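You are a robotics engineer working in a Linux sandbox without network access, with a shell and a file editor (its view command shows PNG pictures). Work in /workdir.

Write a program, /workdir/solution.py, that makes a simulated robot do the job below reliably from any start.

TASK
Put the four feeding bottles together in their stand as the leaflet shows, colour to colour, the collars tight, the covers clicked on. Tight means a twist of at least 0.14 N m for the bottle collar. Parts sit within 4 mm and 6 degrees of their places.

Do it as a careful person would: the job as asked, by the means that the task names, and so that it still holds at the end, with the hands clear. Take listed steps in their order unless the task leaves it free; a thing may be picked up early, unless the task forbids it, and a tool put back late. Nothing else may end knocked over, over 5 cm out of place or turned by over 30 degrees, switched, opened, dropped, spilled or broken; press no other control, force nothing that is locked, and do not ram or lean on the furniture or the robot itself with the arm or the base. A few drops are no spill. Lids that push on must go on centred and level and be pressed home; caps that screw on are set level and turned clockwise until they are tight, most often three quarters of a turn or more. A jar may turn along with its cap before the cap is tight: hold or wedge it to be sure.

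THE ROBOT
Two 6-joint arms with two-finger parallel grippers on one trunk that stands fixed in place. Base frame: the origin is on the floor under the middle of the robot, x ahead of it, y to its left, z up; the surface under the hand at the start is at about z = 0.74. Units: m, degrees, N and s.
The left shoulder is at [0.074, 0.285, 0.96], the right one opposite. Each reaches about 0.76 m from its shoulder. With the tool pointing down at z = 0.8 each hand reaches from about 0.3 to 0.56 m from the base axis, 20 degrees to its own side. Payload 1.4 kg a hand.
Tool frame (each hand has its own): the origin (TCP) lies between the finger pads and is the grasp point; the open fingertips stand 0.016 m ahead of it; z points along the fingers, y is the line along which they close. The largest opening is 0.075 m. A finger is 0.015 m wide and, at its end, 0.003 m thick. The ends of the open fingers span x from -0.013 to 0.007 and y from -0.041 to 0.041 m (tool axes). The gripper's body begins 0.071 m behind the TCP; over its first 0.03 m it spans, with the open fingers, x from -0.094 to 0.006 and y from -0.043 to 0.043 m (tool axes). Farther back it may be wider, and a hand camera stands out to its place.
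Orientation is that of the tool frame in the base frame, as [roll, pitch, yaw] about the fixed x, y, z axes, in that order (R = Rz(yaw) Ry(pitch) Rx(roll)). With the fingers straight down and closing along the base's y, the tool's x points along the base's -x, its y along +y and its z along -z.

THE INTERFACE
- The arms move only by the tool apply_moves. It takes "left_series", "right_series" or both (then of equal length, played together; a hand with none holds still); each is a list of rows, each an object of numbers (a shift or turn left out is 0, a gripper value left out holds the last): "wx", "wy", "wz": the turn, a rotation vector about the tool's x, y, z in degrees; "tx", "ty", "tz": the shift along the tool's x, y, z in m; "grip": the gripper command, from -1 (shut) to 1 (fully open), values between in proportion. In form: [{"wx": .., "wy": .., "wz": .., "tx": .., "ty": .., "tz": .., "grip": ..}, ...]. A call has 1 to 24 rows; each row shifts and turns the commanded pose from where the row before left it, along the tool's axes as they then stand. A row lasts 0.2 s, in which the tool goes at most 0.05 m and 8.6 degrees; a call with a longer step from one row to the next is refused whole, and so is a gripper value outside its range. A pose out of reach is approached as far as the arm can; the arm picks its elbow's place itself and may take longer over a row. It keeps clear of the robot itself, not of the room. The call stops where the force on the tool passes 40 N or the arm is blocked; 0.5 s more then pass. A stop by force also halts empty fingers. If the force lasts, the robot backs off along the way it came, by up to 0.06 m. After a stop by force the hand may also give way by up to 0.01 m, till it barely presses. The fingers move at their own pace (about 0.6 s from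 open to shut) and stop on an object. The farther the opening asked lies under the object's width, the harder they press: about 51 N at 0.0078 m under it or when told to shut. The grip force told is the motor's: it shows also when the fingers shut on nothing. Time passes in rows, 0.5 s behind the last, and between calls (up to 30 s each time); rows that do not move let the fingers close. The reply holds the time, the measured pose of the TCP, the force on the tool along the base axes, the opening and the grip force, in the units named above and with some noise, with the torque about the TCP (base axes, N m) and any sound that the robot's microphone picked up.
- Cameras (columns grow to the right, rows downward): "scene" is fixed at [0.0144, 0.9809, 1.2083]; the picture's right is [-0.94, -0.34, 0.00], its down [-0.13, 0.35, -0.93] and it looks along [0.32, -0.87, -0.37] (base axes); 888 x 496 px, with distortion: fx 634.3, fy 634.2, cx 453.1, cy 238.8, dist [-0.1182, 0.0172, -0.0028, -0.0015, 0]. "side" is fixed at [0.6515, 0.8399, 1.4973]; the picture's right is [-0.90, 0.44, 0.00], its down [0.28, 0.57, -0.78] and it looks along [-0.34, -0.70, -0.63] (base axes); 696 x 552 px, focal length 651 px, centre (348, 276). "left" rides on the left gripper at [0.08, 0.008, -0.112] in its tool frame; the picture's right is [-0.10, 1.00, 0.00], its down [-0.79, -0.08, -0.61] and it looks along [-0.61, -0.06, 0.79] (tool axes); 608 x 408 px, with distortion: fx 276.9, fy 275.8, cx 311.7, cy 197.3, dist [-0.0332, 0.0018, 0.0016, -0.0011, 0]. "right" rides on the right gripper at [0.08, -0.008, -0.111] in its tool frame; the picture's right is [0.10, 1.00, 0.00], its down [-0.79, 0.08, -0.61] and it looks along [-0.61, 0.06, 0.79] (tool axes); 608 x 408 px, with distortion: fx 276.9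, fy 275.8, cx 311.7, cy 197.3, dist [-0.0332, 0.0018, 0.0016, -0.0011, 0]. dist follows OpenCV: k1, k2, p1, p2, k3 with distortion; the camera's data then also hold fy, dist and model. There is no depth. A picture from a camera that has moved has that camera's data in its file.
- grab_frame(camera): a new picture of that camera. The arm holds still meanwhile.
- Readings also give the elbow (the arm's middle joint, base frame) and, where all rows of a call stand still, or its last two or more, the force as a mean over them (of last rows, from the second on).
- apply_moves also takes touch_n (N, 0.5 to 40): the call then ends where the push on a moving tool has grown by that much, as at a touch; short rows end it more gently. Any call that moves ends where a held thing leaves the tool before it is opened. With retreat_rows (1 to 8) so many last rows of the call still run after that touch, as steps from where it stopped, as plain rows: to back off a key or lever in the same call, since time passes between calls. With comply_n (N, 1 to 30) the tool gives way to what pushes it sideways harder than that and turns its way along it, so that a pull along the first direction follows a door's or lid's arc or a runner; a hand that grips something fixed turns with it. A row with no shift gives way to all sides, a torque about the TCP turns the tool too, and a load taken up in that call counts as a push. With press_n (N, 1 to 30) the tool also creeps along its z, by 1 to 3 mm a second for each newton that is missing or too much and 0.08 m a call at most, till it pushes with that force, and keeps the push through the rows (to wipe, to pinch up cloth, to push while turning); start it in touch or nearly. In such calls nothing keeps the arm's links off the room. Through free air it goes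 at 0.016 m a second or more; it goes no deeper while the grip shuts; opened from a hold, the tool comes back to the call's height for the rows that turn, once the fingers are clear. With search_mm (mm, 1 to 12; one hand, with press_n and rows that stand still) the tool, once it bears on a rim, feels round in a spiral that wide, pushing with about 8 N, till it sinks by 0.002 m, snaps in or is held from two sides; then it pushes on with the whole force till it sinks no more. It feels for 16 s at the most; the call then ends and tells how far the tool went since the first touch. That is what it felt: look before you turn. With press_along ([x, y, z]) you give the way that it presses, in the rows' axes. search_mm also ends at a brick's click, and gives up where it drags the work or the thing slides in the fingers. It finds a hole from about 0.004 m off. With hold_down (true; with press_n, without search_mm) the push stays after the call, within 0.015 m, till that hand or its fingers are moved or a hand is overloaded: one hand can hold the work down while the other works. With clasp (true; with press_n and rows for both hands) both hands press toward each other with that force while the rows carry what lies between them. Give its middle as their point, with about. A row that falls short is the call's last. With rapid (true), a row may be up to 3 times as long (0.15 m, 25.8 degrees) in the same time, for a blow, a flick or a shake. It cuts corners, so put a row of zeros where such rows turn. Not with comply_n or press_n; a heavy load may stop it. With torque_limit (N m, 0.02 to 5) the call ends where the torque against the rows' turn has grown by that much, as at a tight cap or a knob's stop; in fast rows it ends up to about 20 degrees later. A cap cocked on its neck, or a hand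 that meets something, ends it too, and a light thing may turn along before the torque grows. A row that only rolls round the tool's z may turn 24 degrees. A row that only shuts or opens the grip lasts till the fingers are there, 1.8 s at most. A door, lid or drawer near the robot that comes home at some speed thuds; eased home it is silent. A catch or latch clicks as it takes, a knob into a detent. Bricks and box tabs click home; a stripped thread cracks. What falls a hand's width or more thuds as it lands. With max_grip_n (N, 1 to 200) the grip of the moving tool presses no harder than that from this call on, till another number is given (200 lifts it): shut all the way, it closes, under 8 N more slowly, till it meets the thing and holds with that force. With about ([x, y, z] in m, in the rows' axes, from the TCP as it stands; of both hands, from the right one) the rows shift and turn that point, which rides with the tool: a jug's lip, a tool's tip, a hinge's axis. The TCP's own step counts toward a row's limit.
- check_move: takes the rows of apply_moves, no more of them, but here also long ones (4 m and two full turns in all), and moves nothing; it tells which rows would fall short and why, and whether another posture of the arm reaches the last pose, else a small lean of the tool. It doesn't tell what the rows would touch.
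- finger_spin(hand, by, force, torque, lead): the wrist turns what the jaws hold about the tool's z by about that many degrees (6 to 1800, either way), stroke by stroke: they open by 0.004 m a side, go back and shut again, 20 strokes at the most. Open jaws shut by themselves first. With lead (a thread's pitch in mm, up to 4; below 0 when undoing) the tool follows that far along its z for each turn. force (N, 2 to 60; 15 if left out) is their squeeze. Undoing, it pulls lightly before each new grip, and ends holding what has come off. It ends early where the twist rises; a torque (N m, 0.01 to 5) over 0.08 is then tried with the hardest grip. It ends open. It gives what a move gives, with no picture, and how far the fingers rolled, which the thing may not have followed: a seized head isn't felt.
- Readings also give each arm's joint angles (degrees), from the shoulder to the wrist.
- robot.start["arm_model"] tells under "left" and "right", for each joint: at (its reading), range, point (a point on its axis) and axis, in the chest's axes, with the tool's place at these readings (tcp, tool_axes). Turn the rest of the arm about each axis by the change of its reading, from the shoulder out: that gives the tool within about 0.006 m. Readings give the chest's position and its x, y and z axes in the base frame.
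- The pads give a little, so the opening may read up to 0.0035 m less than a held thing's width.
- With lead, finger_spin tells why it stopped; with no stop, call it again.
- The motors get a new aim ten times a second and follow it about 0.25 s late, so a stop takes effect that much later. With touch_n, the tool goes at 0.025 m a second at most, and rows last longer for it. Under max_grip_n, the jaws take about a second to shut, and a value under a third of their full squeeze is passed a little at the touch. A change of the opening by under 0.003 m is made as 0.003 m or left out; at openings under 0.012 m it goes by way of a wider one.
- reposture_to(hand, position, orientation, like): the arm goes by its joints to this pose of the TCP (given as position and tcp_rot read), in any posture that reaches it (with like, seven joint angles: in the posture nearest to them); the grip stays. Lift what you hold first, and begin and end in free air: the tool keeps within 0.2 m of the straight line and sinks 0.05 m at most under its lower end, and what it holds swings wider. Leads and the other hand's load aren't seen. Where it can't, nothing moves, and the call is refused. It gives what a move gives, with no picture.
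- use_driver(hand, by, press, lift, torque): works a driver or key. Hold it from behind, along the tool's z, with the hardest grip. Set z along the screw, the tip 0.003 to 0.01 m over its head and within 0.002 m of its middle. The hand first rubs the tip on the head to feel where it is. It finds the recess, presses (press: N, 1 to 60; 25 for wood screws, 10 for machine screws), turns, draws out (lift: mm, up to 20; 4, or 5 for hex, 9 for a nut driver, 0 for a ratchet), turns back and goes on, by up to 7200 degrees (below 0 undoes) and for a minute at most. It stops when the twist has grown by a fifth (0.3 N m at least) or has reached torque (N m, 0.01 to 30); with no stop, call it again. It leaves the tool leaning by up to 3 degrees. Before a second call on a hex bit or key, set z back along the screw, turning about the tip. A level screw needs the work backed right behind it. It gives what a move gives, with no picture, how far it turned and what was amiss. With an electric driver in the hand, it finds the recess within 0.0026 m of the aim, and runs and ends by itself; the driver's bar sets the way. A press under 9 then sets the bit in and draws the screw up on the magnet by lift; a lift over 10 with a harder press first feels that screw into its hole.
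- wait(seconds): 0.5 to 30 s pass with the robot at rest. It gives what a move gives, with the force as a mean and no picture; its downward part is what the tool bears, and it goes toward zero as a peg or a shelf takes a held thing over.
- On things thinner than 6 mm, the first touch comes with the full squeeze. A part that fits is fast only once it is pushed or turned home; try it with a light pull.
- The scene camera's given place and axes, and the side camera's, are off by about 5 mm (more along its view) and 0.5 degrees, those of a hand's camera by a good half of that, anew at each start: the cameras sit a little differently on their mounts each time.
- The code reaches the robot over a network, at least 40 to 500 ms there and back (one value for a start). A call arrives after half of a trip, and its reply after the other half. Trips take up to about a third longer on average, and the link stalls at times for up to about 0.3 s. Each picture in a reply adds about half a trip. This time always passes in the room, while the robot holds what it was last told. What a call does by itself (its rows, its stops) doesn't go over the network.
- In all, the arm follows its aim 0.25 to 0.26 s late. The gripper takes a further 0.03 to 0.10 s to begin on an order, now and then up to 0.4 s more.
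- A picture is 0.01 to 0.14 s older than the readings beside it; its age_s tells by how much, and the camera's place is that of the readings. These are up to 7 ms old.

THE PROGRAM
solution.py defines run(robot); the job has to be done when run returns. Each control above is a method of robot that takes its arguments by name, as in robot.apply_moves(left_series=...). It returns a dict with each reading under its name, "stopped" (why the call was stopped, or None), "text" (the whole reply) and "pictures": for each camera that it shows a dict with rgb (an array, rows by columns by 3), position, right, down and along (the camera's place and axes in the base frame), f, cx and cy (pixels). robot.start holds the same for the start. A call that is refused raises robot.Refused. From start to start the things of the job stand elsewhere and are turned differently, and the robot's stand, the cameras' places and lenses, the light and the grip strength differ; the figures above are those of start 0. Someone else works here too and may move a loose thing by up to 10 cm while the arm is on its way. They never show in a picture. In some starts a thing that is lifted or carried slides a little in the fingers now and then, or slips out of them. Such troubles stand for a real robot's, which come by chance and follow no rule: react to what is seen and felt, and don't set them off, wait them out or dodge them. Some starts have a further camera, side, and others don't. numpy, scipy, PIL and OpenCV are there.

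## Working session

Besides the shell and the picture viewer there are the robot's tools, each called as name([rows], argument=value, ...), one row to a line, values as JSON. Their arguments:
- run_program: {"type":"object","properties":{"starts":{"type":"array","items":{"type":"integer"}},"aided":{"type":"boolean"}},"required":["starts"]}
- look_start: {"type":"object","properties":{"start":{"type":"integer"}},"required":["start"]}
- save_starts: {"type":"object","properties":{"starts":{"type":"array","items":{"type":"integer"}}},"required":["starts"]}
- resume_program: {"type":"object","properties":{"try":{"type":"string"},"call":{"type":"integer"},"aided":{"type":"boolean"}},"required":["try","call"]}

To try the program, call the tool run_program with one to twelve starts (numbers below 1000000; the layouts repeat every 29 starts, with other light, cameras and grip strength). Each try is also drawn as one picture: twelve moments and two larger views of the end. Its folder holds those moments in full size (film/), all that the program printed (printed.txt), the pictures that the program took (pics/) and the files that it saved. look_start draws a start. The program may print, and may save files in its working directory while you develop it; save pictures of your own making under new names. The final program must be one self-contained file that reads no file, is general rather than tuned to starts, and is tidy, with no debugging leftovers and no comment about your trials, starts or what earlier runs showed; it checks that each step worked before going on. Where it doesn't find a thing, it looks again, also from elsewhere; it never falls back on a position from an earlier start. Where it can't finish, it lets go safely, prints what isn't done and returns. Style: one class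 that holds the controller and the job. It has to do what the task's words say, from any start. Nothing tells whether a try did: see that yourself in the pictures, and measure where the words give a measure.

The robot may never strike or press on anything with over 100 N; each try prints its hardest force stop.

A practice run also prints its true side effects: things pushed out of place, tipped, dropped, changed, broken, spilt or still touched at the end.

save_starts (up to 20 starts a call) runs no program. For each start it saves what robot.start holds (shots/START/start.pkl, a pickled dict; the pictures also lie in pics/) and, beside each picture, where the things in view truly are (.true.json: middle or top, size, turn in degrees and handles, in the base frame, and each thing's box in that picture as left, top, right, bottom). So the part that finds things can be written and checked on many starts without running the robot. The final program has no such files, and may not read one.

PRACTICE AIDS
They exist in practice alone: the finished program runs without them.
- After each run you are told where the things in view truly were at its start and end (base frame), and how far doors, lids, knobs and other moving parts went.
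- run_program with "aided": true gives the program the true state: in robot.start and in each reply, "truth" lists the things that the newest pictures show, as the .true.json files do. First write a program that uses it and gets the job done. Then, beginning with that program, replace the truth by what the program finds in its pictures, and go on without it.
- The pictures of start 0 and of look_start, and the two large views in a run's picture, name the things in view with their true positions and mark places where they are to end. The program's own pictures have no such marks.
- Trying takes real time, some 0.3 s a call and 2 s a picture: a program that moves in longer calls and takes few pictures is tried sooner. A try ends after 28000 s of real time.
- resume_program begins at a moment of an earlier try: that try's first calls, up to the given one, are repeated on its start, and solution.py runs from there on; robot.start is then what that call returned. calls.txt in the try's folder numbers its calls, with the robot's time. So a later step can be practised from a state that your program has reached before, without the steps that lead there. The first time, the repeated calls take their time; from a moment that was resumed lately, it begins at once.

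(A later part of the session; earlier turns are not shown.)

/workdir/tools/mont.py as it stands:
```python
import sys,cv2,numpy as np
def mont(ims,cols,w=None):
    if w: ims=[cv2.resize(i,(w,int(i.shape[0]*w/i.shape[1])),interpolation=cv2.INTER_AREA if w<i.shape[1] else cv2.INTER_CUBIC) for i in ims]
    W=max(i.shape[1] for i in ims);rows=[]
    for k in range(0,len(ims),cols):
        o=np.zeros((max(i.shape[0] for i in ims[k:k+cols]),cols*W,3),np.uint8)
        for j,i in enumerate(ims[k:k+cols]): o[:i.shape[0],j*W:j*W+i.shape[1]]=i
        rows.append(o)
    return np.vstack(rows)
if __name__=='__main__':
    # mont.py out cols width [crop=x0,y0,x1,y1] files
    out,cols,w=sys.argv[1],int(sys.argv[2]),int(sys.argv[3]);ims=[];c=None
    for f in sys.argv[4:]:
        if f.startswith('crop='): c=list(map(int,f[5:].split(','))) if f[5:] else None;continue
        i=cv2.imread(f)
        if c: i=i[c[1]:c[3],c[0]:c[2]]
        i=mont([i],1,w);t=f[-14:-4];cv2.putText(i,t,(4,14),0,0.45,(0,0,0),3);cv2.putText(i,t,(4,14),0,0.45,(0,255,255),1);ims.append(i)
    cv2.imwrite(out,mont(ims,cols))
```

View /workdir/v/a.jpg

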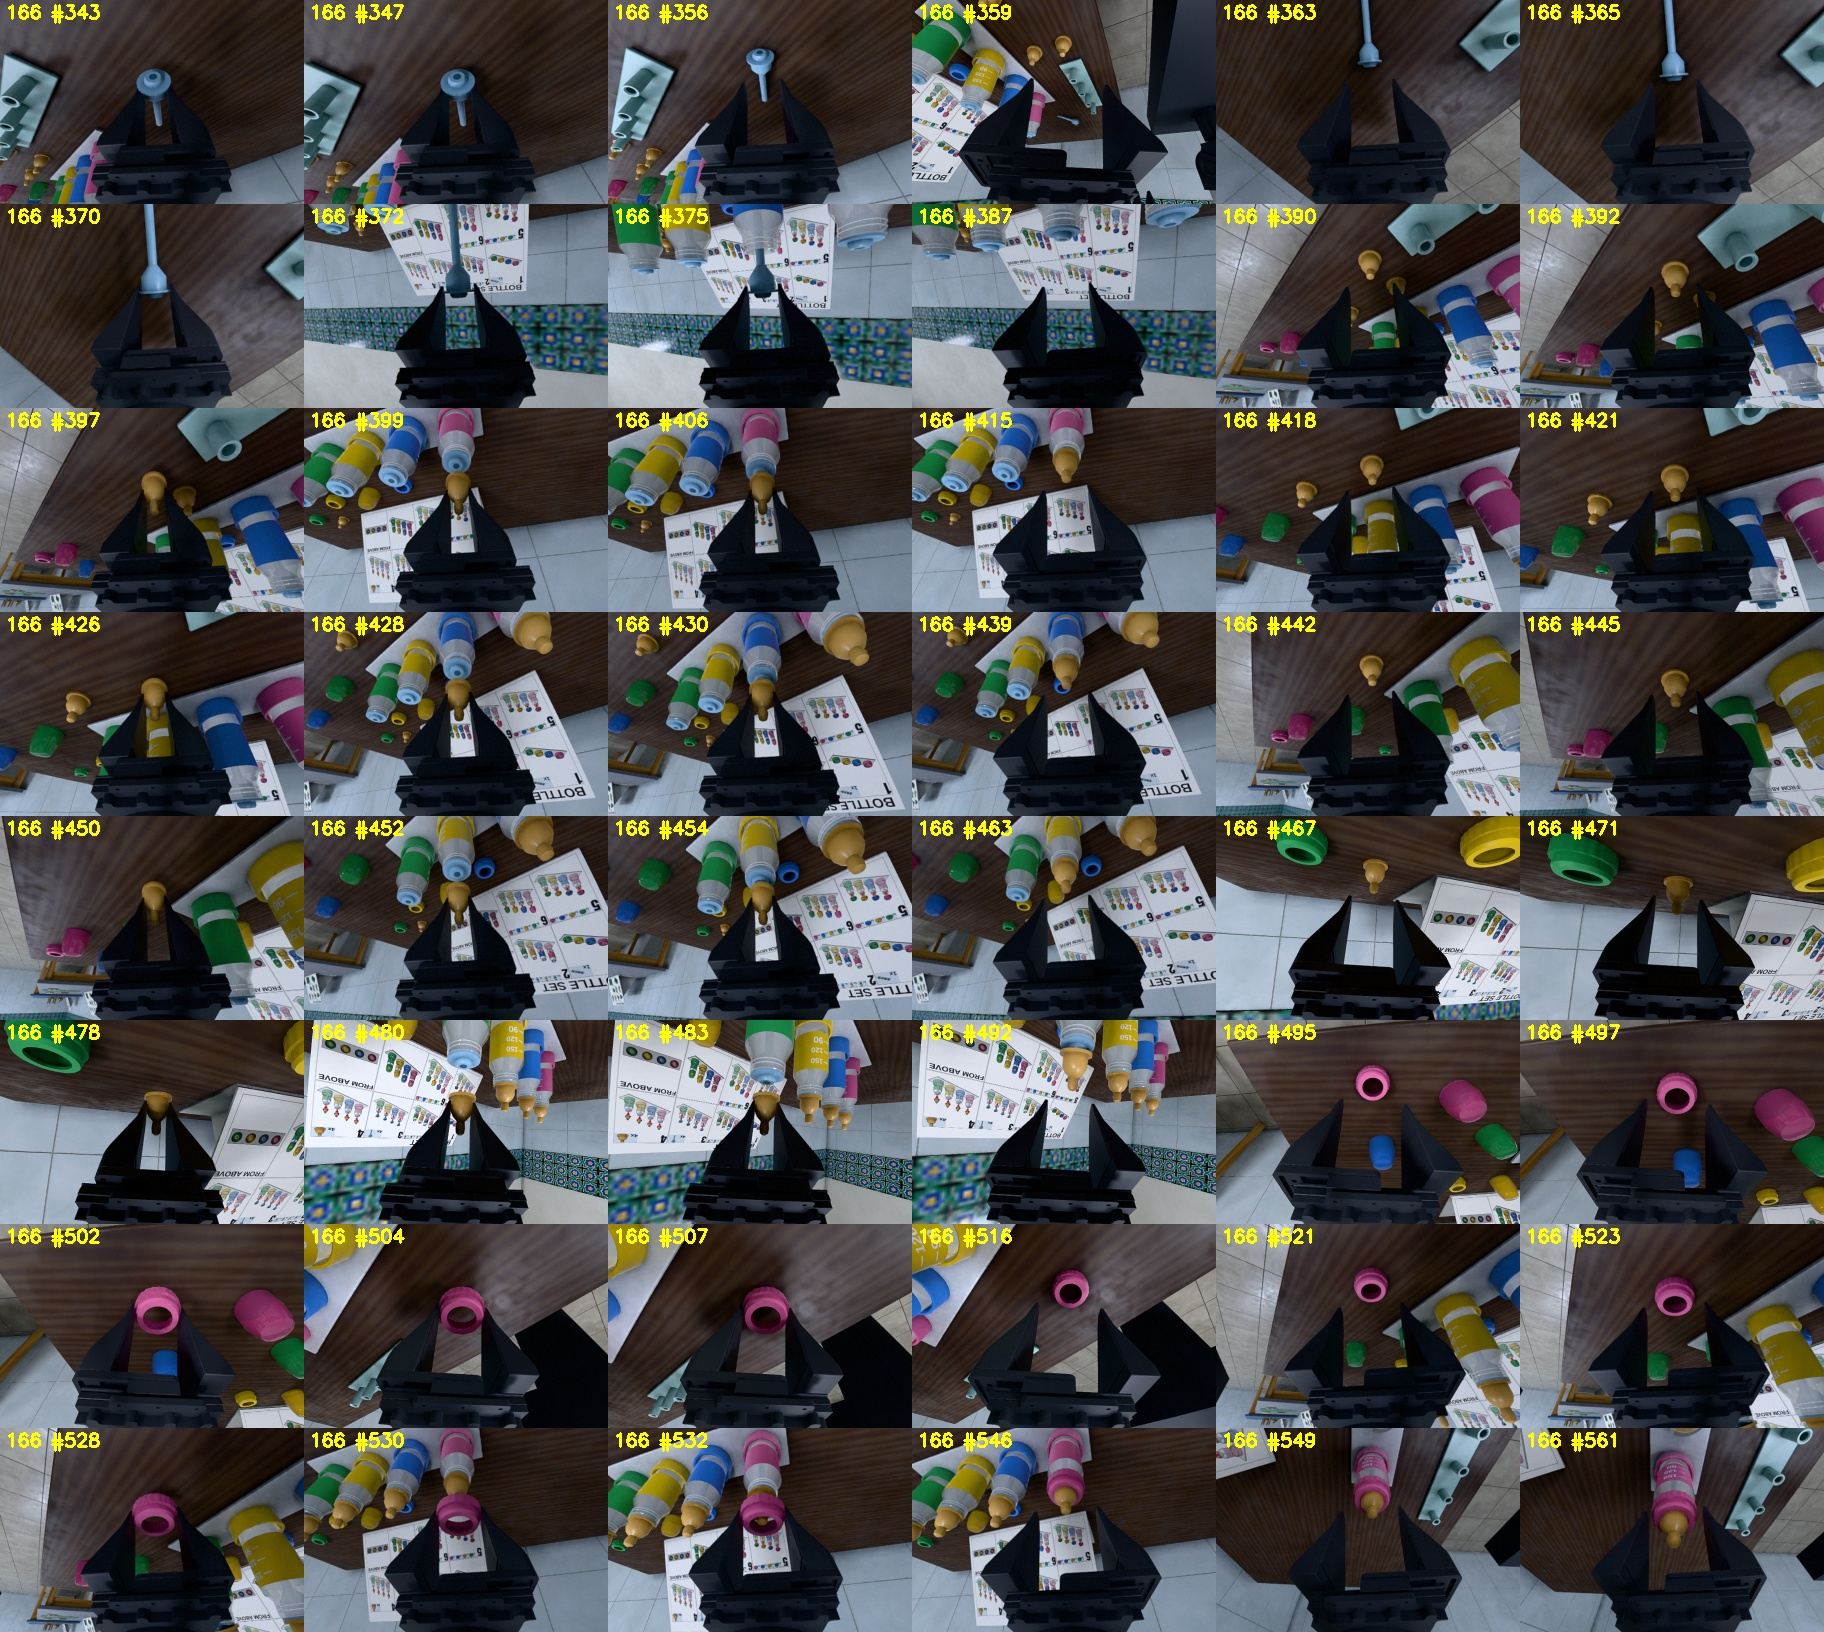

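```bash
cd /workdir; cat > /tmp/z.py <<'E'
import sys,glob,cv2,numpy as np
d='/workdir/runs/054_start166'
calls=[int(l.split()[0]) for l in open(d+'/calls.txt') if 'grab_frame' in l]
f=sorted([p for p in glob.glob(d+'/pics/*.png') if '/000_' not in p],key=lambda n:int(n.split('/')[-1].split('_')[0]))
rows=[]
for c,x,y in ((478,210,60),(480,210,10),(483,210,10),(492,220,0),(463,210,0),(530,0,60),(546,0,40),(617,210,10)):
    im=cv2.imread(f[calls.index(c)])[y:y+230,x:x+200];im=cv2.resize(im,None,fx=2.25,fy=2.25,interpolation=cv2.INTER_CUBIC);cv2.putText(im,'#%d'%c,(5,18),0,.6,(0,255,255),2);rows.append(im)
cv2.imwrite('/workdir/v/a.jpg',np.vstack([np.hstack(rows[:4]),np.hstack(rows[4:])]))
E
python3 /tmp/z.py; cat src/d_see.py
```

```text
def finger_corners(gap, side):
    """Corners of the cuts through one finger, in the tool frame."""
    return np.array([[x, side * (gap / 2 + y), z] for z, *span, thick in FINGER for x in span for y in (0, thick)])


def resting_height(kind, axis):
    """How high a part's foot lies over the surface that it rests on."""
    return (PROFILES[kind] @ [norm(axis[:2]), -axis[2]]).max()


class BottleJob:
    """The controller and the job."""

    def __init__(self, robot):
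        self.robot, self.reply = robot, robot.start
        self.parts, self.posts, self.eyes = [], [], []
        self.surveyed, self.stand_lost, self.work_area, self.heard, self.knocks = False, False, None, "", 0
        self.boxes = {"robot": (make_pose([0, 0, 0.8], np.eye(3)), np.array([0.17, 0.44, 0.062]))}
        self.random = np.random.default_rng(0)
        self.state = np.zeros(2 * ARM_SIZE + 6 * 4 * len(PROFILES))
        self.cov = np.diag(np.r_[ARM_SPREAD, ARM_SPREAD, 0 * self.state[2 * ARM_SIZE:]] ** 2)
        self.arms = {}
        for k, hand in enumerate(SIDE):
            index = np.arange(k * ARM_SIZE, (k + 1) * ARM_SIZE)
            tool = shifted(read_pose(self.reply, hand), arm_base(hand))
            self.arms[hand] = Record(index=index, state=self.state[index[0]:index[-1] + 1], held=None,
                                     mount=np.linalg.inv(tool) @ camera_pose(self.reply["pictures"][hand]),
                                     aim=read_pose(self.reply, hand), q=self.joints(hand), lag=np.zeros(6),
                                     looked_from=self.joints(hand), rack_hue=0,
                                     table_hue=wood_hue(self.reply["pictures"][hand]))
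        for kind in PROFILES:
            for colour in COLOURS:
                at = 2 * ARM_SIZE + 6 * len(self.parts)
                self.parts.append(Record(
                    kind=kind, paint={"vent": "pale blue", "teat": "yellow"}.get(kind, colour),
                    index=np.arange(at, at + 6), foot=self.state[at:at + 3], axis=self.state[at + 3:at + 6],
                    known=False, lost=True, hand=None, ring=None, fitted=False, done=False, setbacks=0,
                    failed=[], sightings=0, missed=False, match=0.0, share=0.0, filled=0.0))
        self.rings = self.parts[:4]

    # ------------------------------------------------------------ where things are

    def joints(self, hand):
        return inverse(read_pose(self.reply, hand))

    def tool(self, hand):
        return true_arm(hand, self.arms[hand].state, self.joints(hand))[1]

    def solve(self, hand, pose):
        return joints_for(hand, self.arms[hand].state, pose)

    def gap(self, hand):
        return self.reply[hand + "_finger_gap"]

    def where(self, part, tool=None):
        """A part's foot and axis in the base frame; those of a held part are kept in the tool frame."""
        if part.hand is None:
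            return part.foot.copy(), part.axis.copy()
        tool = self.tool(part.hand) if tool is None else tool
        return tool[:3, :3] @ part.foot + tool[:3, 3], tool[:3, :3] @ part.axis

    def in_stand(self, part):
        return part.fitted or self.surveyed and part.kind == "ring"

    def stack(self, ring):
        """The parts that sit in a ring, from the bottle up."""
        return [part for part in self.parts if part.ring is ring and part.fitted]

    def set_part(self, part, foot, axis, spread, lean):
        """Starts a part's estimate afresh, with these spreads of its position and of its axis."""
        part.foot[:], part.axis[:] = foot, unit(axis)
        self.cov[part.index], self.cov[:, part.index] = 0, 0
        self.doubt([part], spread, lean)

    def tie(self, part, base, height, spread, lean):
        """Starts a part's estimate afresh on the axis of another part, at a height above that one's foot."""
        link = np.eye(6) + height * np.eye(6, k=3)
        self.state[part.index] = link @ self.state[base.index]
        self.cov[part.index] = link @ self.cov[base.index]
        self.cov[:, part.index] = self.cov[:, base.index] @ link.T
        self.doubt([part], spread, lean, part.foot + HANDLING[part.kind].rim * part.axis)

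    def doubt(self, parts, spread, lean, pivot=None):
        """Allows for a common shift of these parts, and a turn about a pivot or the first one's foot."""
        moves, pivot = np.zeros((6, len(self.state))), parts[0].foot if pivot is None else pivot
        lean = np.reshape(lean, (-1, 1))
        for part in parts:
            moves[:3, part.index[:3]] = np.eye(3) * spread
            moves[3:, part.index[:3]] = np.cross(np.eye(3), part.foot - pivot) * lean
            moves[3:, part.index[3:]] = np.cross(np.eye(3), part.axis) * lean
        self.cov += moves.T @ moves

    # ------------------------------------------------------------ seeing

    def look(self, hand):
        """Takes a picture with a hand's camera and brings the estimates up to date with it."""
        view = self.open_view(hand, self.robot.grab_frame(camera=hand)["pictures"][hand])
        self.eyes.append(view.pose[:3, 3])
        self.track(view)
        self.discover(view)
        return view

    def open_view(self, hand, picture):
        arm = self.arms[hand]
        view = make_view(picture, arm.rack_hue, arm.table_hue)
        view.hand, view.q = hand, inverse(shifted(view.pose @ np.linalg.inv(arm.mount), -arm_base(hand)))
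        keep = np.exp(-norm(view.q - arm.looked_from) / (30 * DEG))
        drift, arm.looked_from = arm.index[DRIFT], view.q
        self.state[drift] *= keep
        self.cov[drift] *= keep
        self.cov[:, drift] *= keep
        self.cov[drift, drift] += (1.03 - keep ** 2) * ARM_SPREAD[DRIFT] ** 2
        self.aim(view)
        nudged = self.camera(hand, arm.state + 1e-5 * np.eye(ARM_SIZE), view.q)[1] @ np.linalg.inv(view.pose)
        view.twists = np.c_[nudged[:, :3, 3], rotation_vector(nudged[:, :3, :3])].T / 1e-5
        covered = np.zeros(view.rgb.shape[:2], np.uint8)
        body = np.array([[x, y, z] for x in (-0.094, 0.008) for y in (-0.07, 0.07) for z in (-0.09, -0.064)])
        for corners in [finger_corners(self.gap(hand), side) for side in (1, -1)] + [body]:
            pixels = project(view, carry(view.tool, corners)).astype(np.int32)
            cv2.fillConvexPoly(covered, cv2.convexHull(pixels), 1)
        margin = int(7 + 3000 * np.sqrt(np.diag(self.cov)[arm.index[MOUNT_SHIFT]].max()))
        view.covered = cv2.dilate(covered, np.ones((margin, margin))) > 0
        return view

    def camera(self, hand, state, q):
        tool = true_arm(hand, state, q)[1]
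        return tool, tool @ self.arms[hand].mount @ make_pose(state[..., MOUNT_SHIFT],
                                                              rotation(state[..., MOUNT_TURN]))

    def aim(self, view):
        view.tool, view.pose = self.camera(view.hand, self.arms[view.hand].state, view.q)

    def seen_at(self, view, part):
        return self.where(part, view.tool if part.hand == view.hand else None)

    def middle(self, view, part):
        foot, axis = self.seen_at(view, part)
        return foot + axis * PROFILES[part.kind][-1, 1] / 2

    def visible_outline(self, view, part):
        """The share of a part's outline that nothing hides, and that shows against another paint."""
        line = outline(view, part.kind, *self.seen_at(view, part))
        whole, eye = len(line.mark), view.pose[:3, 3]
        if part.hand and part.kind in SQUASH:
            across, middle = view.tool[:3, 1], self.middle(view, part)
            line.points -= SQUASH[part.kind] * np.outer((line.points - middle) @ across, across)
            line.pixels = project(view, line.points)
        line = subset(line, in_sight(view, line.pixels))
        for other in self.parts:
            if other.index is part.index or other.lost or not len(line.mark):
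                continue
            towards = self.middle(view, other) - eye
            size = norm(PROFILES[other.kind] - [0, PROFILES[other.kind][-1, 1] / 2]).max()
            if norm(np.cross(unit(line.points - eye), towards)).min() > size + 0.004:
                continue
            within, beyond = (ray_hits(other.kind, *self.seen_at(view, other), eye,
                                       rays(view, line.pixels + shift * line.across)) for shift in (-2, 2.5))
            alike = other.paint == part.paint and other.kind != "bottle"
            hidden = (within < line.distance - 0.002) | (beyond < line.distance - 0.012)
            line = subset(line, ~hidden & ~(alike & np.isfinite(beyond) & (line.mark == RIM)))
        return line, len(line.mark) / max(whole, 1)

    def sensitivity(self, view, part, points, slopes):
        """How picture measures with these slopes at points of a part change with the state."""
        rows = np.zeros((len(points), len(self.state)))
        arm, (foot, axis) = self.arms[view.hand], self.seen_at(view, part)
        rows[:, arm.index] = -np.c_[slopes, np.cross(points, slopes)] @ view.twists
        frame = np.eye(3)
        if part.hand:
            rows[:, arm.index[:MOUNT_SHIFT.start]] = 0
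            frame = view.tool[:3, :3]
        rows[:, part.index] = np.c_[slopes @ frame, np.cross(np.cross(points - foot, slopes), axis) @ frame]
        return rows

    def centre_on(self, view, parts):
        """Shifts the estimates till the parts' outlines lie on their paint, as a start for the edge fit."""
        cov = self.cov.copy()

        def forecast(part):
            point = self.middle(view, part)
            rows = self.sensitivity(view, part, np.array([point, point]), pixel_slopes(view, point))
            return project(view, point), rows, rows @ cov @ rows.T + 1.2 ** 2 * np.eye(2)

        for _ in range(3):
            matches = []
            for part in parts:
                pixel, _, spread = forecast(part)
                window = int(min(50, 3.5 * np.sqrt(np.linalg.eigvalsh(spread)[1])))
                if window > 5 and (window < 20 or part.kind not in ("vent", "teat")):
                    line = self.visible_outline(view, part)[0]
                    shift, score = best_shift(view.paint[part.paint], line, window)
                    if score > 0.45 and line.painted.sum() > 14:
                        matches.append((score, part, pixel + shift))
            for _, part, found in sorted(matches, key=lambda match: -match[0]):
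                pixel, rows, spread = forecast(part)
                if (found - pixel) @ np.linalg.solve(spread, found - pixel) < 20:
                    gain = cov @ rows.T @ np.linalg.inv(spread)
                    self.state += gain @ (found - pixel)
                    cov -= gain @ rows @ cov
                    self.aim(view)
            if not matches:
                break

    def fit_edges(self, view, parts, prior, cov, reaches):
        """An iterated Kalman update from the parts' edges. Returns the new covariance."""
        posterior = cov
        for reach in reaches:
            size = len(prior)
            normal = np.zeros((size + 1, size + 1))
            for part in parts:
                line, part.share = self.visible_outline(view, part)
                part.shown, part.match, part.support = line.painted.sum(), 0.0, 0
                if part.shown < 8:
                    continue
                # A cover's sides mirror what is round them, so its paint ends less sharply.
                blur = max(1, 0.001 * (part.kind == "cover") * view.focal[0] / line.distance.mean())
                sheen = part.kind == "collar" and not part.fitted and line.distance.mean() < 0.22
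                offset, weight = find_edges(view, line, part.paint, round(reach * blur), sheen or bool(part.hand))
                offset /= blur
                close = (weight > 0) & (np.abs(offset) < max(reach - 1, 1.2))
                part.match = close[line.painted].mean()
                part.support = close.sum() - 2 * (~close & line.painted).sum()
                if part.match < 0.45:
                    continue
                weight *= np.where(line.painted, 1, 0.4) / (1 + (offset / (0.4 * reach)) ** 2)
                weight *= min(1, 25 / weight.sum()) / 0.45 ** 2
                rows = self.sensitivity(view, part, line.points, line.slopes) / blur
                rows = np.c_[rows, offset + rows @ (self.state - prior)]
                swell = 0.25 ** 2 + (0.00015 * view.focal[0] / line.distance.mean()) ** 2
                common = weight @ rows  # a swelling of the whole outline tells nothing
                normal += (rows.T * weight) @ rows - np.outer(common, common) / (weight.sum() + 1 / swell)
            posterior = np.linalg.solve(np.eye(size) + cov @ normal[:size, :size], cov)
            self.state[:] = prior + posterior @ normal[:size, size]
            for part in self.parts:
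                part.axis[:] = unit(part.axis)
            self.aim(view)
        return (posterior + posterior.T) / 2

    def paint_within(self, view, part):
        """The share of a part's picture that has its paint."""
        centre = project(view, self.middle(view, part))
        pixels = centre + (self.visible_outline(view, part)[0].pixels - centre) * np.reshape([0.1, 0.4, 0.7], (3, 1, 1))
        return sample(view.paint[part.paint], pixels).mean()

    def track(self, view):
        parts = []
        for part in self.parts:
            part.match, part.shown, part.share, part.filled = 0.0, 0, 0.0, 0.0
            if part.known and part.hand in (None, view.hand):
                local = (self.middle(view, part) - view.pose[:3, 3]) @ view.pose[:3, :3]
                if norm(local) < 0.62 and local[2] > 0.5 * norm(local):
                    parts.append(part)
        prior = self.state.copy()
        self.centre_on(view, parts)
        self.cov = self.fit_edges(view, parts, prior, self.cov, (4, 3, 2, 2))
        for part in parts:
            if part.kind == "cover" and part.shown >= 8:  # its glossy outline may mirror other colours
                part.filled = self.paint_within(view, part)
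            if part.match > 0.6 and part.share > 0.3:
                part.lost, part.missed, part.sightings = False, False, part.sightings + 1
            elif part.match < 0.3 and part.share > 0.6 and part.shown > 25:
                part.lost |= not (part.hand or self.in_stand(part))
                part.missed = True
            if not (part.hand or part.fitted) and any(
                    other is not part and other.kind == part.kind and not other.lost and not other.hand
                    and norm(self.middle(view, other) - self.middle(view, part)) < 0.008 for other in parts):
                part.known, part.lost = False, True  # one thing has been taken for two
        matches = [part.match for part in parts if self.in_stand(part) and part.share > 0.4 and part.shown > 25]
        if len(matches) > 1:
            self.stand_lost = np.median(matches) < (0.6 if self.stand_lost else 0.25)

    def unexplained_blobs(self, view, paint):
        """Patches of a paint over the table that belong to no known part."""
        mask = ((view.paint[paint] > 0.5) & ~view.covered).astype(np.uint8)
        for part in self.parts:
            if not part.lost and (part.paint == paint or part.kind == "bottle"):
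                pixels = outline(view, part.kind, *self.seen_at(view, part)).pixels
                if len(pixels) > 2 and part.kind == "vent":
                    for pixel in pixels:
                        cv2.circle(mask, tuple(pixel.astype(int)), 3, 0, -1)
                    foot, axis = self.seen_at(view, part)
                    for radius, height in PROFILES["vent"][1:5]:
                        point = foot + height * axis
                        size = int(radius * view.focal[0] / norm(point - view.pose[:3, 3]))
                        cv2.circle(mask, tuple(project(view, point).astype(int)), size, 0, -1)
                elif len(pixels) > 2 and part.paint == paint:
                    hull = cv2.convexHull(pixels.astype(np.int32))
                    cv2.fillConvexPoly(mask, hull, 0)
                    cv2.polylines(mask, [hull], True, 0, 5)
        _, _, stats, centres = cv2.connectedComponentsWithStats(mask)
        for (*_, width, height, area), centre in sorted(zip(stats[1:], centres[1:]),
                                                        key=lambda blob: norm(blob[1] - view.centre)):
            point = at_height(view, centre, TABLE + 0.02)
            distance = norm(point - view.pose[:3, 3])
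            above = np.array([at_height(view, centre, TABLE + height) for height in (0.09, 0.14, 0.19)])
            printed = "leaflet" in self.boxes and from_box(above, *self.boxes["leaflet"]).min() < 0
            if (area * (distance / view.focal[0]) ** 2 > 0.018 ** 2 and area > 40 and distance < 0.58
                    and 0.1 < point[0] < 0.95 and abs(point[1]) < 0.76 and not printed):
                yield centre, max(width, height), mask

    def discover(self, view):
        """Searches a view for the parts whose place is not known."""
        for paint in dict.fromkeys(part.paint for part in self.parts):
            for _ in range(3):
                missing = [part for part in self.parts if part.paint == paint and part.lost]
                if not missing or not any(self.identify(view, missing, *blob)
                                          for blob in self.unexplained_blobs(view, paint)):
                    break

    def best_fit(self, view, guesses, spreads):
        """Fits the likeliest of some guesses at a part to the picture's edges. Returns the best, if any fits."""
        saved, tried, best = self.state.copy(), [], None
        for guess in sorted(guesses, key=lambda guess: -guess.score):
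            if guess.score < 0.3 or len(tried) >= 4 + len(guesses) // 60 and abs(guess.axis[2]) < 0.999:
                continue
            if any(other.kind == guess.kind and norm(other.foot - guess.foot) < 0.008
                   and angle_between(other.axis, guess.axis) < 20 * DEG for other in tried):
                continue
            tried.append(guess)
            probe = Record(**{**vars(guess.part), "kind": guess.kind})
            probe.foot[:], probe.axis[:] = guess.foot, guess.axis
            cov = np.zeros_like(self.cov)
            cov[probe.index, probe.index] = np.square(spreads(guess.axis))
            self.fit_edges(view, [probe], self.state.copy(), cov, (4, 3, 2, 2))
            if probe.match > 0.5 and probe.support > (best.support if best else -np.inf):
                best = Record(**{**vars(probe), "foot": probe.foot.copy(), "axis": probe.axis.copy()})
            self.state[:] = saved
        return best

    def identify(self, view, missing, centre, size, mask):
        """Tries the shapes of their paint on a blob, and takes the best one if it is one of these parts."""
        image = view.paint[missing[0].paint] * cv2.dilate(mask, np.ones((3, 3)))

        def guesses(kind, axes, lift=0.0):
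            """The shape with each of these axes, moved over the table to where it best covers the blob."""
            for axis in axes:
                offset = axis * PAINTED_MIDDLE[kind]
                height = TABLE + lift + (kind != "ring") * resting_height(kind, axis) + offset[2]
                middle = at_height(view, centre, height)
                for window in (min(40, size // 2 + 2), 10):
                    shift, score = best_shift(image, outline(view, kind, middle - offset, axis), window)
                    middle = at_height(view, project(view, middle) + shift, height)
                    if score < 0.25 or norm(shift) < 4:
                        break
                yield Record(part=missing[0], kind=kind, foot=middle - offset, axis=axis, score=score)

        def resting(axis):
            return np.r_[0.01, 0.01, np.array([0.003, 0.15, 0.15, 0.05]) * (abs(axis[2]) < 0.9)]

        def propped(_):
            return np.r_[np.full(3, 0.015), np.full(3, 0.15)]

        wanted = dict.fromkeys(part.kind for part in missing if self.surveyed and part.kind != "ring")
        kinds = dict.fromkeys(part.kind for part in self.parts if part.paint == missing[0].paint)
        spreads = resting
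        best = self.best_fit(view, [guess for kind in kinds for guess in guesses(
            kind, axes_at(RESTING_TILTS[kind][:None if kind in wanted else 1]))], spreads)
        if wanted and not (best and best.match > 0.85):  # it may lean on something or lie on it
            aloft = at_height(view, centre, TABLE + 0.14)
            lifts = [0.0, 0.025] + [0.125] * any(norm((ring.foot - aloft)[:2]) < 0.04 for ring in self.rings)
            other = self.best_fit(view, [guess for kind in wanted for lift in lifts
                                         for guess in guesses(kind, axes_at(range(0, 181, 15)), lift)], propped)
            if other and (not best or other.support > best.support + 0.3 * best.shown):
                best, spreads = other, propped
        choices = [part for part in missing if best and part.kind == best.kind]
        if not choices or best.match < 0.72 or best.share < 0.6 or best.support < 12:
            return False
        part = min(choices, key=lambda choice: norm(choice.foot - best.foot))
        part.known, part.lost, part.sightings = True, False, -2 if spreads is propped else -self.surveyed
        self.set_part(part, best.foot, best.axis, [0.05, 0.05, spreads(best.axis)[2] + 0.0001],
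                      spreads(best.axis)[:2:-1])
        self.cov = self.fit_edges(view, [part], self.state.copy(), self.cov, (2, 2))
        return True

    def find_in_fingers(self, view, part, swing):
        """Searches a view for a held part that may have slid, or swung by so many degrees, and takes a better fit."""
        guesses, down = [], unit(-view.tool[2, :3] * [1, 0, 1])
        for rot in turn(1, np.arange(-swing, swing + 1, 8) * DEG):
            for slide in np.arange(-0.006, 0.025, 0.003):
                guess = Record(part=part, kind=part.kind, index=part.index, hand=part.hand, paint=part.paint,
                               foot=PINCH + rot @ (part.foot - PINCH) + slide * down, axis=rot @ part.axis)
                guess.score = best_shift(view.paint[part.paint], self.visible_outline(view, guess)[0], 2)[1]
                guesses.append(guess)
        lean = 0.07 if swing else 0.015
        best = self.best_fit(view, guesses, lambda _: [0.002, 0.001, 0.002, lean, 0.01, lean])
        if best and best.match > max(part.match + 0.15, 0.5 + swing / 150) and best.share > 0.6 * part.share:
            self.set_part(part, best.foot, best.axis, [0.0015, 0.001, 0.0015], [0.01, lean / 2, 0.01])
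            self.cov = self.fit_edges(view, [part], self.state.copy(), self.cov, (2, 2))
```

```bash
cd /workdir; cat src/f_survey.py; cat src/g_plan.py; ls tools; ls runs | tail -40 | tr '\n' ' '
```

```text
    # ------------------------------------------------------------ searching

    def viewpoint(self, hand, target, azimuth, tilt, distance):
        """The tool pose from which the hand's camera has the target just above the fingers."""
        pose = tool_pose(target, azimuth, tilt)
        eye = self.arms[hand].mount[:3, 3] + distance * np.array([-np.sin(18 * DEG), 0, np.cos(18 * DEG)])
        return shifted(pose, -pose[..., :3, :3] @ eye)

    def survey(self):
        """Looks over the whole table with each hand in turn, and then for whatever has not been seen."""
        views = []
        for hand, side in SIDE.items():
            self.park(other_hand(hand))
            for x, y, azimuth, tilt, distance in SURVEY:
                pose = self.viewpoint(hand, [x, side * y, TABLE], side * azimuth, tilt, distance)
                self.travel(hand, inverse(shifted(pose, -arm_base(hand))))
                view = self.look(hand)
                view.rgb, view.paint = view.rgb.astype(np.uint8), None
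                views.append(view)
        if not all(self.search(ring) for ring in self.rings):
            raise RuntimeError("the stand is nowhere to be seen")
        self.find_fixtures(views)
        self.surveyed = True
        for part in self.parts:
            self.search(part)
        feet = np.array([part.foot for part in self.parts if part.known])
        self.work_area = feet.min(0) + 0.04, feet.max(0)

    def find_fixtures(self, views):
        """Places the drying rack and the leaflet, by their pale footprints on a plan of the table."""
        cell = 0.003
        grid = np.stack(np.meshgrid(np.arange(0.1, 0.95, cell), np.arange(-0.6, 0.6, cell), TABLE + PLATE,
                                    indexing="ij"), -1)[:, :, 0]
        plans = {}
        for hand in SIDE:
            total, count = np.zeros(grid.shape), np.full(grid.shape[:2], 1e-3)
            for view in (view for view in views if view.hand == hand):
                self.aim(view)
                pixels, ray = project(view, grid), unit(grid - view.pose[:3, 3])
                weight = in_sight(view, pixels) * (ray @ view.pose[:3, 2] > 0.5) * ray[..., 2] ** 4
                total, count = total + weight[..., None] * sample(view.rgb, pixels), count + weight
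            plans[hand] = total, count
        plan = (sum(total[..., 1] for total, _ in plans.values()) / sum(count for _, count in plans.values()))
        plan[from_box(grid, *self.stand()) < 0.006] = np.median(plan)
        offsets = cell * np.stack(np.meshgrid(*[np.arange(-85, 86)] * 2, 0, indexing="ij"), -1)[:, :, 0]

        def best_place(half, border, open_behind):
            places = []
            for angle in np.arange(-45, 45.1, 1.5) * DEG:
                local = offsets @ turn(2, angle)
                beyond = (np.abs(local[..., 1::-1]) - half).max(-1)
                inside = ramp(beyond, cell / 2, -cell / 2)
                round_it = (1 - inside) * (beyond < border) * (local[..., 0] < (0 if open_behind else 1))
                score = cv2.filter2D(plan, -1, inside / inside.sum() - round_it / round_it.sum())
                places.append((score.max(), angle, np.unravel_index(score.argmax(), score.shape)))
            _, angle, index = max(places)
            return make_pose(grid[index] - PLATE * UP, turn(2, angle))

        rack, leaflet = best_place(RACK, 0.012, False), best_place(LEAFLET, 0.02, True)
        self.boxes["rack"] = rack, np.array([*RACK[::-1], PLATE])
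        self.posts = [("post", foot, UP) for foot in carry(rack, np.outer(np.arange(-1.5, 2), [0, 0.06, 0]))]
        self.boxes["leaflet"] = (leaflet @ make_pose([0.085, 0, 0.12], turn(1, 30 * DEG)),
                                 np.array([0.045, LEAFLET[0] + 0.005, 0.175]))
        on_rack = outside_by(np.abs((grid - rack[:3, 3]) @ rack[:3, :3])[..., 1::-1] - RACK) < -0.004
        for hand, (total, count) in plans.items():
            colour = np.median(total[on_rack] / count[on_rack, None], 0).astype(np.float32)
            self.arms[hand].rack_hue = cv2.cvtColor(colour[None, None], cv2.COLOR_RGB2HSV)[0, 0, 0]

    def stand(self):
        """The stand's plate as a box, its y along the rings."""
        feet = np.array([ring.foot for ring in self.rings])
        along = np.linalg.svd(feet - feet.mean(0))[2][0]
        return (make_pose(feet.mean(0), turn(2, np.arctan2(along[0], -along[1]))),
                np.array([*STAND[::-1], PLATE]))

    def fixtures(self):
        return [*self.boxes.values()] + ([self.stand()] if self.surveyed else [])

    def inspect(self, point, distance):
        """Looks at a point from a free place in plain sight of it, a different one each time."""
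        azimuths, tilts = np.meshgrid(np.arange(0, 360, 15), [-65, -55, 10, 20, 30, 40])
        choices = []
        for hand in SIDE:
            poses = self.viewpoint(hand, point, azimuths.ravel(), tilts.ravel(), distance)
            cost = self.costs(hand, poses, 0.02 * UP, self.gap(hand)) + self.random.uniform(0, 2, len(poses))
            q = self.solve(hand, poses)
            cost += 0.5 * norm(q - self.joints(hand)) + 5 * (self.headroom(hand, q) < 0)
            sight = unit((poses @ self.arms[hand].mount)[:, :3, 3] - point)
            for eye in self.eyes[-3:]:
                cost += 3 * (norm(sight - unit(eye - point)) < 0.45)
            for part in self.parts:
                if not part.lost and not part.hand and norm((part.foot - point)[:2]) > 0.03:
                    cost += 3 * np.isfinite(ray_hits(part.kind, part.foot, part.axis, point, sight))
            choices.append((cost.min(), hand, poses[cost.argmin()]))
        cost, hand, pose = min(choices, key=lambda choice: choice[0])
        if np.isfinite(cost):
            self.park(other_hand(hand))
            self.travel(hand, self.solve(hand, pose))
            self.look(hand)

    def search(self, part):
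        """Looks for a lost part, from where it last was outwards. Returns whether its place is known."""
        def middle():
            return part.foot + part.axis * PAINTED_MIDDLE[part.kind]

        if part.sightings < -1 and part.kind != "vent":  # an odd pose seen in passing may have been a wobble
            part.known, part.lost = False, True
        spots = np.array([[x, y, TABLE + 0.03] for x in (0.27, 0.44, 0.61) for y in np.arange(-0.56, 0.6, 0.16)])
        if part.foot.any():
            spots = [middle()] * 3 + list(spots[np.argsort(norm(spots - middle()))])
        for spot in spots:
            if part.lost:
                self.inspect(spot, 0.3)
            for _ in range(6):
                if not part.lost and part.sightings < 0:  # a late find has to hold from other sides, too
                    self.inspect(middle(), 0.25)
            part.lost |= part.sightings < 0
        return not part.lost

    def find_stand(self):
        """Looks for the stand, with all that sits in it, if it has been moved. Returns whether its place is known."""
        for tried in range(10):
            if not self.stand_lost:
                break
            state, cov, middle = self.state.copy(), self.cov.copy(), self.stand()[0][:3, 3]
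            self.doubt([*filter(self.in_stand, self.parts)], [0.04, 0.04, 0], [0, 0, 0.12], middle)
            for ring in self.rings:
                self.doubt([ring, *self.stack(ring)], [0.002, 0.002, 0], 0)
            self.inspect(middle + 0.05 * UP, 0.36 + 0.02 * (tried % 4))
            if self.stand_lost:
                self.state[:], self.cov = state, cov
        return not self.stand_lost

    # ------------------------------------------------------------ planning

    def grasps(self, hand, part, grip, place=None, way=None, leans=slice(None)):
        """For each angle between tool and part, the best tool pose that holds it at a place, and its cost.

        Without a place, the part is where it lies. The hand comes along the given way, or else as to pick it up.
        """
        foot, axis = place or self.where(part)
        poses = poses_round(foot + grip.height * axis, axis, LEANS, PINCH + [0, 0, grip.short])
        ways = STANDOFF * way_out(poses[leans], grip) if way is None else way
        cost = np.full(poses.shape[:2], np.inf)
        cost[leans] = self.costs(hand, poses[leans], ways, grip.opening, [part] if place else [])
        return poses[np.arange(len(LEANS)), cost.argmin(1)], cost.min(1)

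    def free_spots(self, part, near, tilt):
        """Places on the table for a part that rests at that tilt, the roomiest and nearest first."""
        low, high = self.work_area
        spots = np.array([[x, y, TABLE + 0.01] for x in np.arange(low[0], high[0], 0.03)
                          for y in np.arange(low[1], high[1], 0.03)])
        room = np.full(len(spots), 0.12)
        for other in self.parts:
            if other.known and not other.hand and other is not part:
                for share in (0, 1):
                    end = other.foot + share * PROFILES[other.kind][-1, 1] * other.axis
                    size = {"ring": 0.075, "bottle": 0.05}.get(other.kind, 0.025)
                    room = np.minimum(room, norm((spots - end)[:, :2]) - size)
        for box in self.fixtures():
            room = np.minimum(room, from_box(spots, *box))
        length = PROFILES[part.kind][-1, 1] * (tilt > 0)
        reach = np.minimum(*(norm((spots - arm_base(hand))[:, :2]) for hand in SIDE))
        merit = np.where(room > max(0.04, 0.01 + length / 2),
                         room - 0.25 * norm((spots - near)[:, :2]) - np.maximum(reach - 0.5, 0), -np.inf)
        while np.isfinite(merit.max()):
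            spot = spots[merit.argmax()] * [1, 1, 0]
            merit[norm((spots - spot)[:, :2]) < 0.05] = -np.inf
            for axis in axes_at([tilt])[::3]:
                yield spot + (TABLE + resting_height(part.kind, axis)) * UP - length / 2 * axis * [1, 1, 0], axis

    def plan(self, part, aside=False):
        """How to bring a part to its seat, or only aside to a spot from which it can be brought there.

        Gives the cost, the hand, the grip, the pose to pick it in, and a spot if it is to be set down first.
        """
        how, usual, best = HANDLING[part.kind], GRIPS[part.kind][0], Record(cost=np.inf, blame=1.5)
        awkward = ((np.abs(LEANS) / DEG - how.lean) / 50) ** 2 + 0.5 * (LEANS < 0)
        seat = part.ring.foot + (PLATE + how.seat) * UP, UP
        fits = {hand: self.grasps(hand, part, usual, seat, how.pauses[0] * UP)[1] + awkward for hand in SIDE}
        if aside and min(cost.min() for cost in fits.values()) > TIGHT_SPOT:  # its seat is not free yet
            fits = {hand: awkward for hand in SIDE}
        picks = [(hand, grip, *self.grasps(hand, part, grip)) for hand in SIDE for grip in GRIPS[part.kind]]
        for hand, grip, _, cost in picks:
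            cost += sum(old.blame * (np.abs(LEANS - old.lean) < 6 * DEG) for old in part.failed
                        if old.hand == hand and old.grip == grip)

        def consider(hand, grip, poses, total, spot):
            if total.min() < best.cost:
                vars(best).update(cost=total.min(), hand=hand, grip=grip, pose=poses[total.argmin()],
                                  lean=LEANS[total.argmin()], spot=spot)

        for hand, grip, poses, cost in picks:
            if grip is usual and not aside:
                consider(hand, grip, poses, cost + fits[hand], None)
        giver, _, _, cost = min(picks, key=lambda pick: pick[3].min())
        taker = min(fits, key=lambda hand: fits[hand].min())
        enough = cost.min() + fits[taker].min() + DETOUR + 3 * RESTING_COST
        near = np.array([0.38, 0.12 * (SIDE[taker] + SIDE[giver]), TABLE])
        for tilt in RESTING_TILTS[part.kind][:2 if part.axis[2] < 0.9 else 1]:
            for tried, spot in enumerate(self.free_spots(part, near, tilt)):
                if best.cost <= enough + tried / 20 or tried > 80:
                    break
                onward = min((self.grasps(hand, part, usual, spot, leans=np.isfinite(cost))[1] + cost).min()
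                             for hand, cost in fits.items())
                for hand, grip, poses, cost in picks:
                    risk = (grip.short / 0.006) ** 5  # fingers that stop short of its middle squeeze a round part away
                    total = cost + DETOUR + onward + (grip is not usual) + risk
                    if total.min() < best.cost:
                        total += self.grasps(hand, part, grip, spot, 0.03 * UP, np.isfinite(cost))[1]
                        consider(hand, grip, poses, total, spot)
        return best

    def pick_cost(self, part):
        return min(self.grasps(hand, part, grip)[1].min() for hand in SIDE for grip in GRIPS[part.kind])

    def in_the_way(self, other, part, cost):
        """Whether a part could be brought to its seat much more easily without another one."""
        if min(self.apart(other, part.ring.foot), self.apart(other, part.foot)) > 0.14:
            return False
        other.known = False
        easier = self.plan(part).cost < cost - TIGHT_SPOT / 2
        other.known = True
        return easier

    def walled_in(self, part):
        """Whether a loose part would be much harder to take with the stand full."""
        if from_box(part.foot, *self.stand()) > 0.15:
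            return False
        posts, now = self.posts, self.pick_cost(part)
        self.posts = posts + [(kind, ring.foot + (PLATE + HANDLING[kind].seat) * UP, UP)
                              for ring in self.rings for kind in ("bottle", "cover")]
        later = self.pick_cost(part)
        self.posts = posts
        return later > now + 4
__pycache__
bl.py
bl2.py
bl3.py
build.sh
bundle.py
calib.py
castev.py
castev2.py
col.py
desc.py
dm.py
drop.py
dry.py
ed.py
edges.py
ends.py
ev.py
fix.py
flip.py
flip2.py
full.py
geo.py
holds.py
idt.py
kerr.py
kerr2.py
kerr3.py
last.py
lg.sh
mont.py
near.py
plot.py
raw.py
redo.py
redo_144.txt
redo_43.txt
redo_44.txt
redo_48.txt
redo_56.txt
replay.py
stiff.py
surv.py
survey_only.py
top.py
tr.py
truth.py
up.py
wedge.py
why.py
why2.py
wl.py
047_start147 047_start148 047_start149 047_start150 048_start144 049_start144 050_start144 051_start151 051_start152 051_start153 051_start154 051_start155 051_start156 051_start157 051_start158 051_start159 051_start160 051_start161 051_start162 052_start153 052_start155 053_start124 053_start153 053_start155 053_start37 053_start66 053_start8 053_start95 054_start163 054_start164 054_start165 054_start166 054_start167 054_start168 054_start169 054_start170 054_start171 054_start172 054_start173 054_start174 
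```

View /workdir/v/a.jpg

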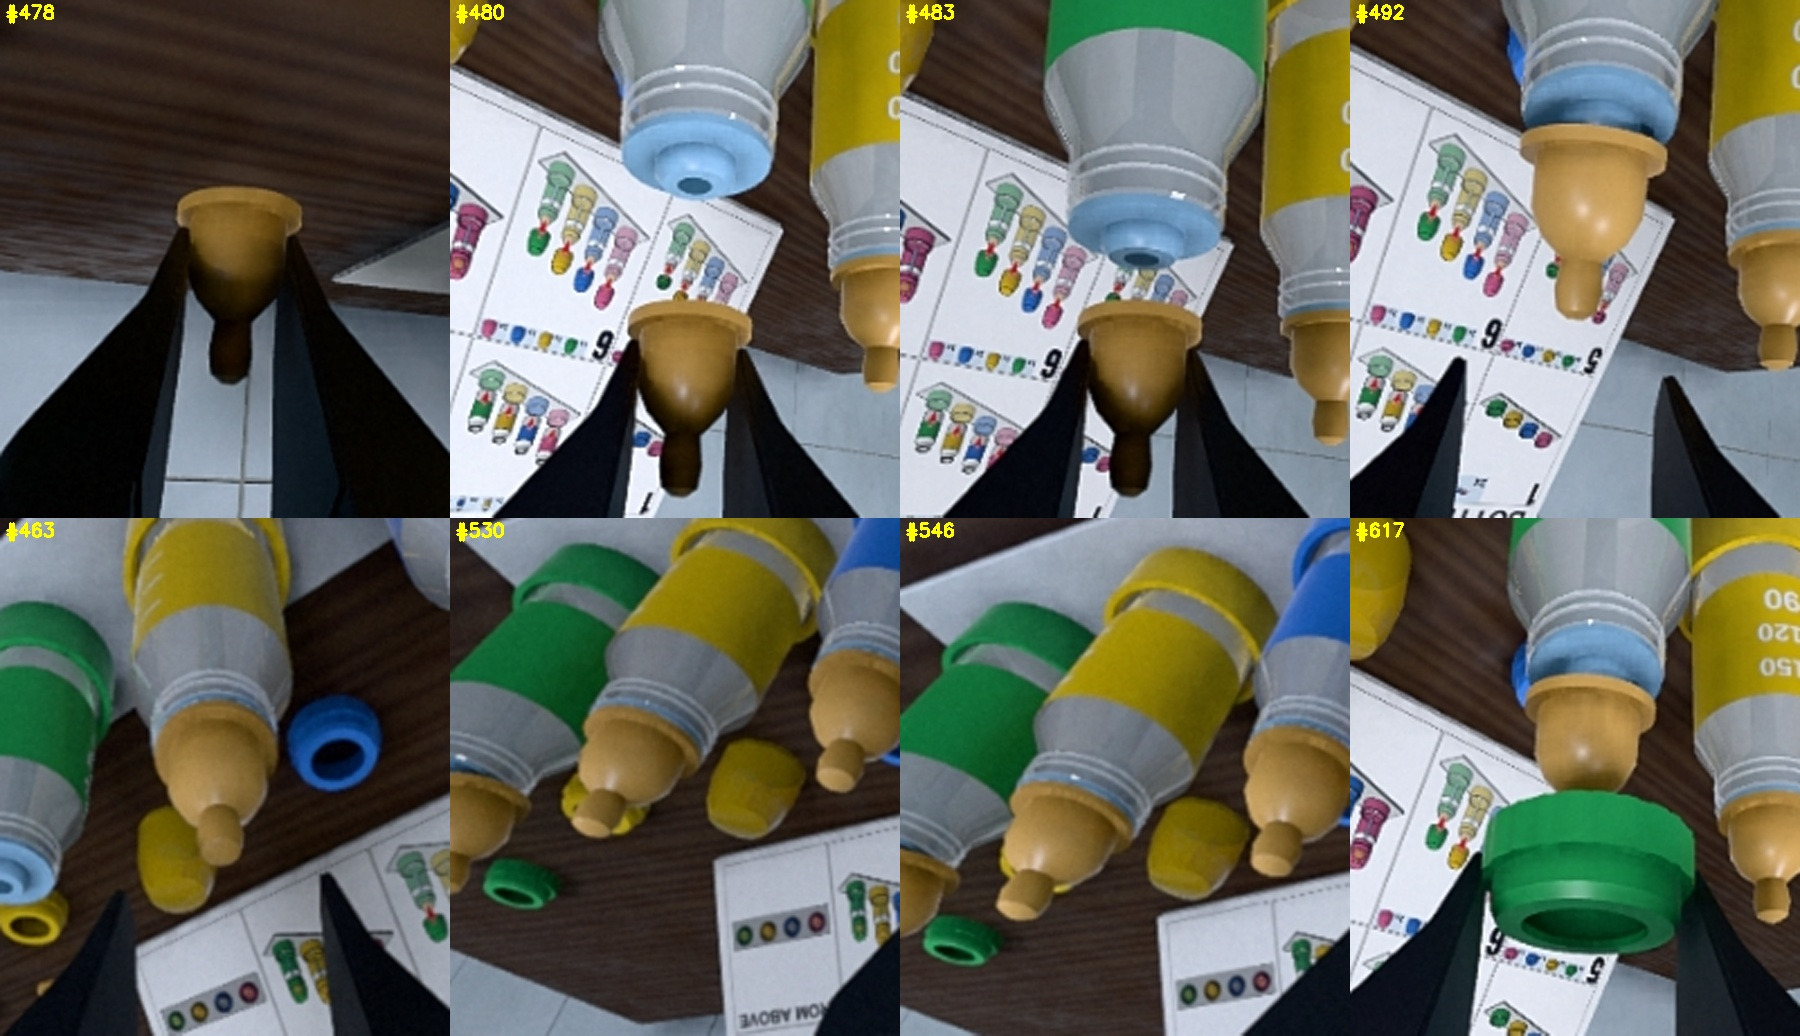

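```bash
cd /workdir; cat tools/replay.py tools/redo.py tools/full.py | head -150; grep -h "teat" runs/04[5-7]_*/printed.txt runs/051_*/printed.txt runs/054_*/printed.txt | sed 's/for the [a-z]* ring//' | sort | uniq -c; grep -h "collar" runs/04[5-7]_*/printed.txt runs/051_*/printed.txt runs/054_*/printed.txt | sed 's/for the [a-z]* ring//' | sort | uniq -c
```

```text
import sys,time;sys.path[:0]=['/workdir/lib','/workdir/tools']
from devtools import *
from mont import mont
s=int(sys.argv[1]);st=pickle.load(open(f'shots/{s}/start.pkl','rb'))
J=BottleJob(Record(start=st));ims=[];t0=time.time()
for f in sorted(glob.glob(f'runs/004_start{s}/d/*.pkl')):
    d=pickle.load(open(f,'rb'))
    if d['cam'] not in SIDE: continue
    J.reply=d['r'];v=J.open_view(d['cam'],d['pic']);J.track(v);n=sum(p.known for p in J.parts);J.discover(v)
    print(f[-7:-4],d['cam'][0],'new',sum(p.known for p in J.parts)-n,'ok',sum(p.match>.6 for p in J.parts),'bad',[(p.kind,p.paint,round(p.match,2)) for p in J.parts if p.known and p.match<.6 and p.share>.5 and p.shown>12]) if '-v' in sys.argv else 0
    ims.append(overlay(J,v)[:450])
print('time',time.time()-t0,[(p.kind,p.paint) for p in J.parts if not p.known]);print(compare(J,things(s)))
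for h in SIDE: print(armtext(J,h))
cv2.imwrite('v/a.png',mont([ims[i] for i in map(int,sys.argv[2].split(','))],2))
pickle.dump((J.state,J.cov,[p.known for p in J.parts]),open(f'cal_{s}.pkl','wb'))
import sys;sys.path.insert(0,'/workdir/lib')
from dev import *
def run(robot):
    run_,ck,name=open('/workdir/tools/redo_%d.txt'%startno()).read().split()
    J=resumed(robot,'/workdir/runs/%s_start%d/ck_%s.pkl'%(run_,startno(),ck));J.cap=1e9
    p=[p for p in J.parts if J.nm(p)==name][0];p.setbacks=0
    J.next_part=lambda:None if p.done or p.setbacks>5 else p
    guarded(J,J.work);J.log('END',p.done,[(t['name'],np.round(t['centre'],3),t['tilt']) for t in J.robot.truth if KN.get(t['name'])==p.kind]);print('done',p.done)
import sys;sys.path.insert(0,'/workdir/lib')
from dev import *
def run(robot):
    J=Dev(robot)
    guarded(J,J.run);J.log('END t %.0f cpu %.0f pics %d calls %d'%(J.robot.t,time.process_time(),J.npic,J.robot.n),'not done',[J.nm(p) for p in J.parts[4:] if not p.done])
      1 Not done: a yellow teat, a green collar, a green cover.
      1 Not done: a yellow teat, a yellow teat, a blue collar, a yellow collar, a blue cover, a yellow cover.
      4 The collar : the teat does not sit in its place.
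      1 The teat : it does not show in the fingers.
      6 The teat : it is not where it was.
      5 The teat : it, or the stand, is nowhere to be seen.
      9 The teat : no hand can get it to its place.
      1 The teat : the left arm has not arrived.
     17 The teat : the teat does not sit in its place.
      1 Not done: a blue collar, a blue cover.
      1 Not done: a yellow teat, a green collar, a green cover.
      1 Not done: a yellow teat, a yellow teat, a blue collar, a yellow collar, a blue cover, a yellow cover.
      1 The collar : it does not go down on its place.
      6 The collar : it is not where it was.
      9 The collar : no hand can get it to its place.
      1 The collar : the right hand does not get to its place.
      4 The collar : the teat does not sit in its place.
```

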